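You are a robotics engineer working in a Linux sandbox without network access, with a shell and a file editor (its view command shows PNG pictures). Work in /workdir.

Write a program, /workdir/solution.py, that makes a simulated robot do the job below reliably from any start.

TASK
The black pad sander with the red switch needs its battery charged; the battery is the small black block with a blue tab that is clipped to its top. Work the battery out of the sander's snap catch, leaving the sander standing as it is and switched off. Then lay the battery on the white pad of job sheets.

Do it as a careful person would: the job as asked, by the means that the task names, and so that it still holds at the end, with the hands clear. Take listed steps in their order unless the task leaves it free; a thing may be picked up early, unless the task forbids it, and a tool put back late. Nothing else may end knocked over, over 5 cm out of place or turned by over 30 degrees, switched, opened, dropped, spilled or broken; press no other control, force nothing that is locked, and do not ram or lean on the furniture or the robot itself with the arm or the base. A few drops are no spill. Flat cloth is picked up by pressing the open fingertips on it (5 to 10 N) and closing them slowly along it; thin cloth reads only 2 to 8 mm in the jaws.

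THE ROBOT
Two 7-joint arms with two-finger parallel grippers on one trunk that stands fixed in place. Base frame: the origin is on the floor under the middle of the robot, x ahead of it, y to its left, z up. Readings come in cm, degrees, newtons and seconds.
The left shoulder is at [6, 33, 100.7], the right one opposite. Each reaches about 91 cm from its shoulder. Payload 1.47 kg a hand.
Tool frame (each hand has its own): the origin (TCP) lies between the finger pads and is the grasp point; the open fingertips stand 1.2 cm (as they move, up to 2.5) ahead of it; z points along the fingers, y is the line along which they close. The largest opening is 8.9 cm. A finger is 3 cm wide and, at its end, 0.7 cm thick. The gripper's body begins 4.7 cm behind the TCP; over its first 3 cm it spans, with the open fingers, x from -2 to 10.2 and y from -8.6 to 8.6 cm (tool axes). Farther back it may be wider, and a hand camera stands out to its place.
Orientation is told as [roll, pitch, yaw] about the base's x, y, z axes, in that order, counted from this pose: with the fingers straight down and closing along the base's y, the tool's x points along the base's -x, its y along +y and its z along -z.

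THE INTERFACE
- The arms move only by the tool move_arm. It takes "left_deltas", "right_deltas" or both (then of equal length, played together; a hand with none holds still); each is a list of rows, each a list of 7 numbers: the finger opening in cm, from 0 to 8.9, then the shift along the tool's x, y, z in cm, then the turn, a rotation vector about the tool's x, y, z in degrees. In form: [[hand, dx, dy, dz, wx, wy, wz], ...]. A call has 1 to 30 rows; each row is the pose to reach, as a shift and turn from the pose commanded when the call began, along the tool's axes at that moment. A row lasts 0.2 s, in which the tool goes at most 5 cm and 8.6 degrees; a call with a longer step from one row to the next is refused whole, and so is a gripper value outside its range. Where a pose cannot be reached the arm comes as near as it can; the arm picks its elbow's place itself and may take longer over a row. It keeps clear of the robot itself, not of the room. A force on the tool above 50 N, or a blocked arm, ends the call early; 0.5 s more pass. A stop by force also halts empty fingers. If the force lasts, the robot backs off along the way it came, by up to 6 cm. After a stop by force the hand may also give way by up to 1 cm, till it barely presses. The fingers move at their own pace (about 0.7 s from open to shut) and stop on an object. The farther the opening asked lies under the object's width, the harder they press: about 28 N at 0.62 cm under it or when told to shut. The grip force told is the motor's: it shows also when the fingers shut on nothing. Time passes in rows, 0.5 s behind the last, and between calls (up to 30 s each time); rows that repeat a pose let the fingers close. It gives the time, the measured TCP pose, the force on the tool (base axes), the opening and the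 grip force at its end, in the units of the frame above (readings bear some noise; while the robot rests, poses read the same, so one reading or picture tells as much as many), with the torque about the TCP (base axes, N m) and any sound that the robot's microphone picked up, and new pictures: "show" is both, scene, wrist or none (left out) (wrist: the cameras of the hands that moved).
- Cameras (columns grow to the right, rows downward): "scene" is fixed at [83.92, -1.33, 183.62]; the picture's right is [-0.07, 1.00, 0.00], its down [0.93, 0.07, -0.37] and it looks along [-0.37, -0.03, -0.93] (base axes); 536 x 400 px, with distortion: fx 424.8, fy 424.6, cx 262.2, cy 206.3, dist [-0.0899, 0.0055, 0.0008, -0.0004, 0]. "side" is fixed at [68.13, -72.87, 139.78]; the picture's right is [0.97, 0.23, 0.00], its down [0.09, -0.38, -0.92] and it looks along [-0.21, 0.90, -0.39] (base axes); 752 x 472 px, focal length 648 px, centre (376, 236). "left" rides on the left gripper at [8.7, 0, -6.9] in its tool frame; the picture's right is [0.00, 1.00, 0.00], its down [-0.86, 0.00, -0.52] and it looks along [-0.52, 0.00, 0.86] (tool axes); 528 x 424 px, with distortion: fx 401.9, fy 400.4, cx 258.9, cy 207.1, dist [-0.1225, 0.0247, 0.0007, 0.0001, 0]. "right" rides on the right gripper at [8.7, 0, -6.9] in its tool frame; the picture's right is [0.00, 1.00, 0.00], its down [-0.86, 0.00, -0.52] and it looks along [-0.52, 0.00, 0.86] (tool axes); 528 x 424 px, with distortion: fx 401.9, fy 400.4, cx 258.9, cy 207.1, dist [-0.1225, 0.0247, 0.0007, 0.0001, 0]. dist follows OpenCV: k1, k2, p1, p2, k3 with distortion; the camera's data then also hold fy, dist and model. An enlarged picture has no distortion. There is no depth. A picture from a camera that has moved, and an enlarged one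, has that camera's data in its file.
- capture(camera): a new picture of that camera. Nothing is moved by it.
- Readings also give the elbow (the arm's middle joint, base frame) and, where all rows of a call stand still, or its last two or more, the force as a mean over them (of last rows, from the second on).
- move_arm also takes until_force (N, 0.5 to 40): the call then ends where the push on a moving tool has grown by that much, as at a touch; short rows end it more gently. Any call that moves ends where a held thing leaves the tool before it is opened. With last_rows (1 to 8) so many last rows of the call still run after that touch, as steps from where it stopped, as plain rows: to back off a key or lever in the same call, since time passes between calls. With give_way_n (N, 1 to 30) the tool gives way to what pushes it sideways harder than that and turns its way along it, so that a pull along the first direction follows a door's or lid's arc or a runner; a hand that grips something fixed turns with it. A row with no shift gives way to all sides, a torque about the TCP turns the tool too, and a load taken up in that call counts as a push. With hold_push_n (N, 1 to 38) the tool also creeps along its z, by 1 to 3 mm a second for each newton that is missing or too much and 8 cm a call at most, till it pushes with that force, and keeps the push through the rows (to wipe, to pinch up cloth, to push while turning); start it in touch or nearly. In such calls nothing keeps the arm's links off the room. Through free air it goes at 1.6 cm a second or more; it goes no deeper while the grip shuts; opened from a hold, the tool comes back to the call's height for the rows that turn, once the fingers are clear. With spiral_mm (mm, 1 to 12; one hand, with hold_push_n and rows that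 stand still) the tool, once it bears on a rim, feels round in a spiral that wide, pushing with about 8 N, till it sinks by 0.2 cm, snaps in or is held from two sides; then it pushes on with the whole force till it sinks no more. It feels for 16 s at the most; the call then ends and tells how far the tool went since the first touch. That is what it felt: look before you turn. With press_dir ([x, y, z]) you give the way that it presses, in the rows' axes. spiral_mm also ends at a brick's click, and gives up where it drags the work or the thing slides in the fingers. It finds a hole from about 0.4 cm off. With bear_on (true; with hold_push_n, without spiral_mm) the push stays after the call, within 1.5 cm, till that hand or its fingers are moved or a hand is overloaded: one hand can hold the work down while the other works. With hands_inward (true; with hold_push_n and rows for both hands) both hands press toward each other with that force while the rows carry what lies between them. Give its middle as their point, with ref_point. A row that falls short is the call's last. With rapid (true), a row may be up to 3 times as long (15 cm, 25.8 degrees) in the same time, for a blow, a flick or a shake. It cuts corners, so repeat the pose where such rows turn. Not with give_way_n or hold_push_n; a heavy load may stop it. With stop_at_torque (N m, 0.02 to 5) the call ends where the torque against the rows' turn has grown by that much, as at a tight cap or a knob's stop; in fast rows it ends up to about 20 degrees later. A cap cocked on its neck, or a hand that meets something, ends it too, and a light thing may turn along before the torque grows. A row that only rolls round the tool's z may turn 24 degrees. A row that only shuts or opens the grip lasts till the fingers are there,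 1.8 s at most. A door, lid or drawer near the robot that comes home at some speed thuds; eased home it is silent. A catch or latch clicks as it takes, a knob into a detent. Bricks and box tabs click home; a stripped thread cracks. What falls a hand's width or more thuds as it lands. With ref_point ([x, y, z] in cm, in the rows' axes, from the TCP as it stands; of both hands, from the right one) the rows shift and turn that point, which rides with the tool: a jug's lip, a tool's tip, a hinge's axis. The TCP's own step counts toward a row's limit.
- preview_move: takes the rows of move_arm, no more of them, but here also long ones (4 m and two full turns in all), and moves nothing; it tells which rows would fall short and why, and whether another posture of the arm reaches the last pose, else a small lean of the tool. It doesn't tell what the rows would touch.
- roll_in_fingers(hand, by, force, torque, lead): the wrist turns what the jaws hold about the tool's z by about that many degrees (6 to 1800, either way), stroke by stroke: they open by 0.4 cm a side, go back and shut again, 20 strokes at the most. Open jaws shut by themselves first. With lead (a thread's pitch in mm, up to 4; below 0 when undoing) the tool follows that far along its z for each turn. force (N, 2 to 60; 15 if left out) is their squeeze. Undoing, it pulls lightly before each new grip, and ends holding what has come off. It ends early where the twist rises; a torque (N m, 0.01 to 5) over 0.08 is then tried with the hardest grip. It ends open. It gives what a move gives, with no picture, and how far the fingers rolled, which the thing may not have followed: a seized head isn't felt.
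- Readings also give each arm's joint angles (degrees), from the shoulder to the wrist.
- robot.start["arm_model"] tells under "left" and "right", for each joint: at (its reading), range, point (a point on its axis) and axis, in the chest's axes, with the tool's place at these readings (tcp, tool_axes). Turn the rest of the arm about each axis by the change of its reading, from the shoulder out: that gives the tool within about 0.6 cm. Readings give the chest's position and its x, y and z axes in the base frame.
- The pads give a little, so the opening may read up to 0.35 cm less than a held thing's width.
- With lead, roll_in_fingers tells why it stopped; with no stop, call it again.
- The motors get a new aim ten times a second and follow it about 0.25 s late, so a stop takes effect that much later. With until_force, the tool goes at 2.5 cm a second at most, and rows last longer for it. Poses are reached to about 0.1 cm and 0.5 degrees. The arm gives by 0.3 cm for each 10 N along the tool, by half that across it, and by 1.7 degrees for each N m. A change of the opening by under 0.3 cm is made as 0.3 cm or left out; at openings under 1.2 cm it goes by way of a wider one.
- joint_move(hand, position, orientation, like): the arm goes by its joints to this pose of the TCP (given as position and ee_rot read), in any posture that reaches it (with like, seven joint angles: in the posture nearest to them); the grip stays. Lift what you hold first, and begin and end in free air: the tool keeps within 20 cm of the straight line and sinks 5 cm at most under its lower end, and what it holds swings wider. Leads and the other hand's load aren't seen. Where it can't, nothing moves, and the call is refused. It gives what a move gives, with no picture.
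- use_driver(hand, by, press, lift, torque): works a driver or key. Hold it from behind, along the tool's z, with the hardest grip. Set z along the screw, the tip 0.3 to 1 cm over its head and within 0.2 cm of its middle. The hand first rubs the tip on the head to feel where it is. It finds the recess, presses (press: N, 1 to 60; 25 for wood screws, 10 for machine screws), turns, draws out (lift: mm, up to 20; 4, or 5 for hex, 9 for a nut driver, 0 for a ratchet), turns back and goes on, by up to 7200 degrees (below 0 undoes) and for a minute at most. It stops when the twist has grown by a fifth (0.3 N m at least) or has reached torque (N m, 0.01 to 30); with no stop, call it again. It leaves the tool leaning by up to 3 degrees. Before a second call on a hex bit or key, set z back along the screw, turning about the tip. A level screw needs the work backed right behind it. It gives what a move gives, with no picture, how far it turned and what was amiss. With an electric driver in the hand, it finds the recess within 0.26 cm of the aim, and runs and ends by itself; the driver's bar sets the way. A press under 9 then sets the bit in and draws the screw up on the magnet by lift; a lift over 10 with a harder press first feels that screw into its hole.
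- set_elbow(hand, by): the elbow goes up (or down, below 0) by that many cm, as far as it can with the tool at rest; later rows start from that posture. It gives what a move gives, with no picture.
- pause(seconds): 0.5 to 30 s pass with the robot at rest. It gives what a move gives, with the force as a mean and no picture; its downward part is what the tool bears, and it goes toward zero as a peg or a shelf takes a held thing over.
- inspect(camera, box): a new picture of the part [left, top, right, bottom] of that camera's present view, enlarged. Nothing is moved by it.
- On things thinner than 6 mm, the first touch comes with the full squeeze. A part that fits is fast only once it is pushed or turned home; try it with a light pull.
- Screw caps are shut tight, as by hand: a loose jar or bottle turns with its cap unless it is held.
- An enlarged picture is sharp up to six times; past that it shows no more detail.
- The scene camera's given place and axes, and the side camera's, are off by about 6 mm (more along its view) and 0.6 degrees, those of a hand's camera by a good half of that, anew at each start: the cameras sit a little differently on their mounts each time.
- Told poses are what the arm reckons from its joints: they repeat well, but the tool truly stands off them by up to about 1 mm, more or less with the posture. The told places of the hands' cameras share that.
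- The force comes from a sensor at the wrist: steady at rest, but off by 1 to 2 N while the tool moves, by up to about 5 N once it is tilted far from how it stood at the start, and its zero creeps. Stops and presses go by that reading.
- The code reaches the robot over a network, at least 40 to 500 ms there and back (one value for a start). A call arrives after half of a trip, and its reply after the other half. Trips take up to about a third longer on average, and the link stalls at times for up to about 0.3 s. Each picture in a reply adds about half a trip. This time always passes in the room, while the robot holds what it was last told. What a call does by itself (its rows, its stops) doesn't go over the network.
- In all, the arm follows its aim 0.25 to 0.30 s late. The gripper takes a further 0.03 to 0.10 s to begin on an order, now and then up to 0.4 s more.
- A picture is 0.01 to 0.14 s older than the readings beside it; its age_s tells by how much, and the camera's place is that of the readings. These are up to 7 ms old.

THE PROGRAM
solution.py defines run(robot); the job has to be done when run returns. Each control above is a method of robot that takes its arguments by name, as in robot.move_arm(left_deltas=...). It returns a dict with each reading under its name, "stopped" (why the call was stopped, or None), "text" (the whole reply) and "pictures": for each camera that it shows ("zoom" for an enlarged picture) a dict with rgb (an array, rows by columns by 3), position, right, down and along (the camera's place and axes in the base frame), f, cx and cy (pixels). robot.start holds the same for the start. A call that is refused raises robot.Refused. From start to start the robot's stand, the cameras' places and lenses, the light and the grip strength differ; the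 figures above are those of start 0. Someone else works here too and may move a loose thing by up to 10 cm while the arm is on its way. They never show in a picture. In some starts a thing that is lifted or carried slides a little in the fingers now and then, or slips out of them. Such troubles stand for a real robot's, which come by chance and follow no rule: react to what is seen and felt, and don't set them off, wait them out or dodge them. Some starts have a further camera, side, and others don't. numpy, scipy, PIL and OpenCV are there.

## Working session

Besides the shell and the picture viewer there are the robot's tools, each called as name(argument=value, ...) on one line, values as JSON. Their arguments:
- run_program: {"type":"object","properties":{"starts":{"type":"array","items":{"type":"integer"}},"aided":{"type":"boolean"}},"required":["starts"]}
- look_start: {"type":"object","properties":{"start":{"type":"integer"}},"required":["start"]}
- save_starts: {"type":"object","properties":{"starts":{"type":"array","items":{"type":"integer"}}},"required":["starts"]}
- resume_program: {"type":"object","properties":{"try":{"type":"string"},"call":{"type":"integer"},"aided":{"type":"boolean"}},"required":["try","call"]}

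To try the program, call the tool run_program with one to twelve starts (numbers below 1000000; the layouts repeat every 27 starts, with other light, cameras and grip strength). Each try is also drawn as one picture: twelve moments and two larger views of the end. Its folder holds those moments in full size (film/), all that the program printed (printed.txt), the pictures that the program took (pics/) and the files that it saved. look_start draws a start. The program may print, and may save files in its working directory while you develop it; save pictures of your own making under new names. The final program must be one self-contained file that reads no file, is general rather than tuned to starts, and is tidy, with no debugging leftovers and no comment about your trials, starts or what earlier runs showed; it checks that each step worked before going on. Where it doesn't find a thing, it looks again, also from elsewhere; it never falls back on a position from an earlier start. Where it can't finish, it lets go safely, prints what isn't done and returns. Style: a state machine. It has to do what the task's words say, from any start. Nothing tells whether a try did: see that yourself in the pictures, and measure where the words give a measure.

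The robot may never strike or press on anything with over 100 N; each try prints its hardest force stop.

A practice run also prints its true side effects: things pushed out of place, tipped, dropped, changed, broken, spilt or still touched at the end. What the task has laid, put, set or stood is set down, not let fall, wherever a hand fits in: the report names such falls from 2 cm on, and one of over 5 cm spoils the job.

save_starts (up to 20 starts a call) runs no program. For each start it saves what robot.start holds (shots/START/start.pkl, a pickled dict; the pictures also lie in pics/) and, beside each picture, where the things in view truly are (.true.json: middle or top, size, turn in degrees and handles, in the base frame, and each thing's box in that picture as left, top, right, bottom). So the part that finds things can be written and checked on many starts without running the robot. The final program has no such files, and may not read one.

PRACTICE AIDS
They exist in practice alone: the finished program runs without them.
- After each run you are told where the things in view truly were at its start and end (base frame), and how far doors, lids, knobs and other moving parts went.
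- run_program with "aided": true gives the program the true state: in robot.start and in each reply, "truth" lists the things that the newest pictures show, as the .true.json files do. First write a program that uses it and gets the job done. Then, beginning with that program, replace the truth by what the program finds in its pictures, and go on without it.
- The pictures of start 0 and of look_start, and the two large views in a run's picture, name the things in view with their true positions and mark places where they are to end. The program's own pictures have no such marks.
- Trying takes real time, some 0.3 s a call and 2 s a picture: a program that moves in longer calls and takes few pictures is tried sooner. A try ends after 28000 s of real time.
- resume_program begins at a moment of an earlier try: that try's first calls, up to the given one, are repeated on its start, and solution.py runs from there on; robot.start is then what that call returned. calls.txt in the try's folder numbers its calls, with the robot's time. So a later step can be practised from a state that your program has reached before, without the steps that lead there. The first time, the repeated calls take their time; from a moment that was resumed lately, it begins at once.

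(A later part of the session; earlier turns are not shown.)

View /workdir/runs/020_start7077/film.png

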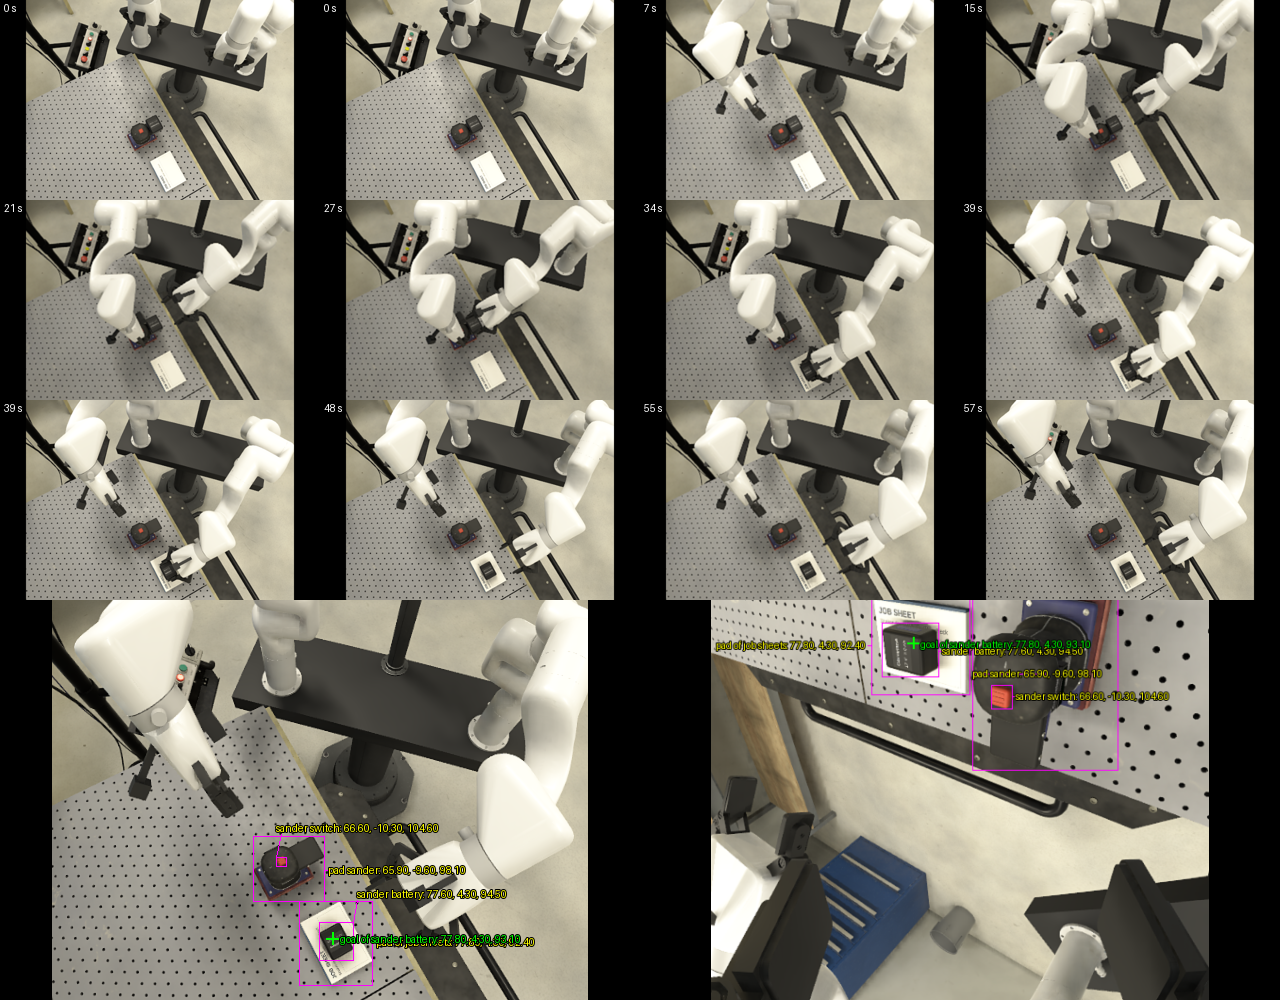

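```bash
cd /workdir && cmp solution.py runs/020_start7092/solution.py && echo "same as the file that ran"; grep -nE "open\(|pickle|truth|imwrite|np\.load|np\.save|STAGED|HOOKS|\btrial run|start [0-9]" solution.py; echo "--- comments:"; grep -n "#" solution.py | cut -c1-130; awk 'length>100' solution.py | wc -l; grep -L "^Done" runs/0{18,19,20}_*/printed.txt; grep -l "left the fingers" runs/0{18,19,20}_*/printed.txt
```

```text
same as the file that ran
--- comments:
20:# ---------------------------------------------------------------- geometry
131:# ---------------------------------------------------------------- the things
140:    period: float             # the turn after which it looks the same
141:    fair_match: float = 0.65  # confirms it where it is expected
142:    good_match: float = 0.68  # makes it out anywhere,
143:    good_view: float = 0.55   # if this much of its outline is seen
157:# The sander's x runs from the battery to the nose.
189:# ---------------------------------------------------------------- vision
308:    REACHES = np.array([0.4, 0.9, 1.8])  # from the edge, to either side
309:    SAMPLES = 24                         # along each edge
315:        lit = self.without_specks(blue, cv2.MORPH_ERODE) > 0.25  # else a dark thing is in the way
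345:    weight: np.ndarray  # the inverse covariance of the place
486:# ---------------------------------------------------------------- the robot
692:# ---------------------------------------------------------------- planning
694:HOLD_PITCH = 10     # the holding hand comes from above, leaning away from the battery
695:PULL_PITCH = -55    # the pulling hand comes from behind, with its camera on top
698:GRIP_HEIGHT = 2.6   # of the TCP over the battery's underside, which the fingertips just clear
699:HOVER = 3.0         # of the battery over what it is to lie on
700:HEADROOM = 23       # over the bench, from where a hand may swing freely
701:GAPS = (1.0, 0.4)   # to keep from things; the second only where there is no other way
702:SAG = 1.0           # by how much the battery may slide down in the fingers
834:# ---------------------------------------------------------------- the job
840:SURE_MATCH = 0.78   # one clear view of the loose battery, or two that agree
868:        self.sander = None       # its Place
869:        self.pad = None          # its surest Sighting
870:        self.battery = None      # its Sighting while it lies loose
871:        self.load = None         # the battery while a hand has it
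872:        self.seated = True       # the battery is on the sander
873:        self.laid = False        # it was set down, not lost, when it last left a hand
874:        self.pad_sought = False  # the pad was just seen from afar, since the hand hid it
904:    # ------------------------------------------------------------ seeing
961:    # ------------------------------------------------------------ shared motions
1014:    # ------------------------------------------------------------ states
0
```

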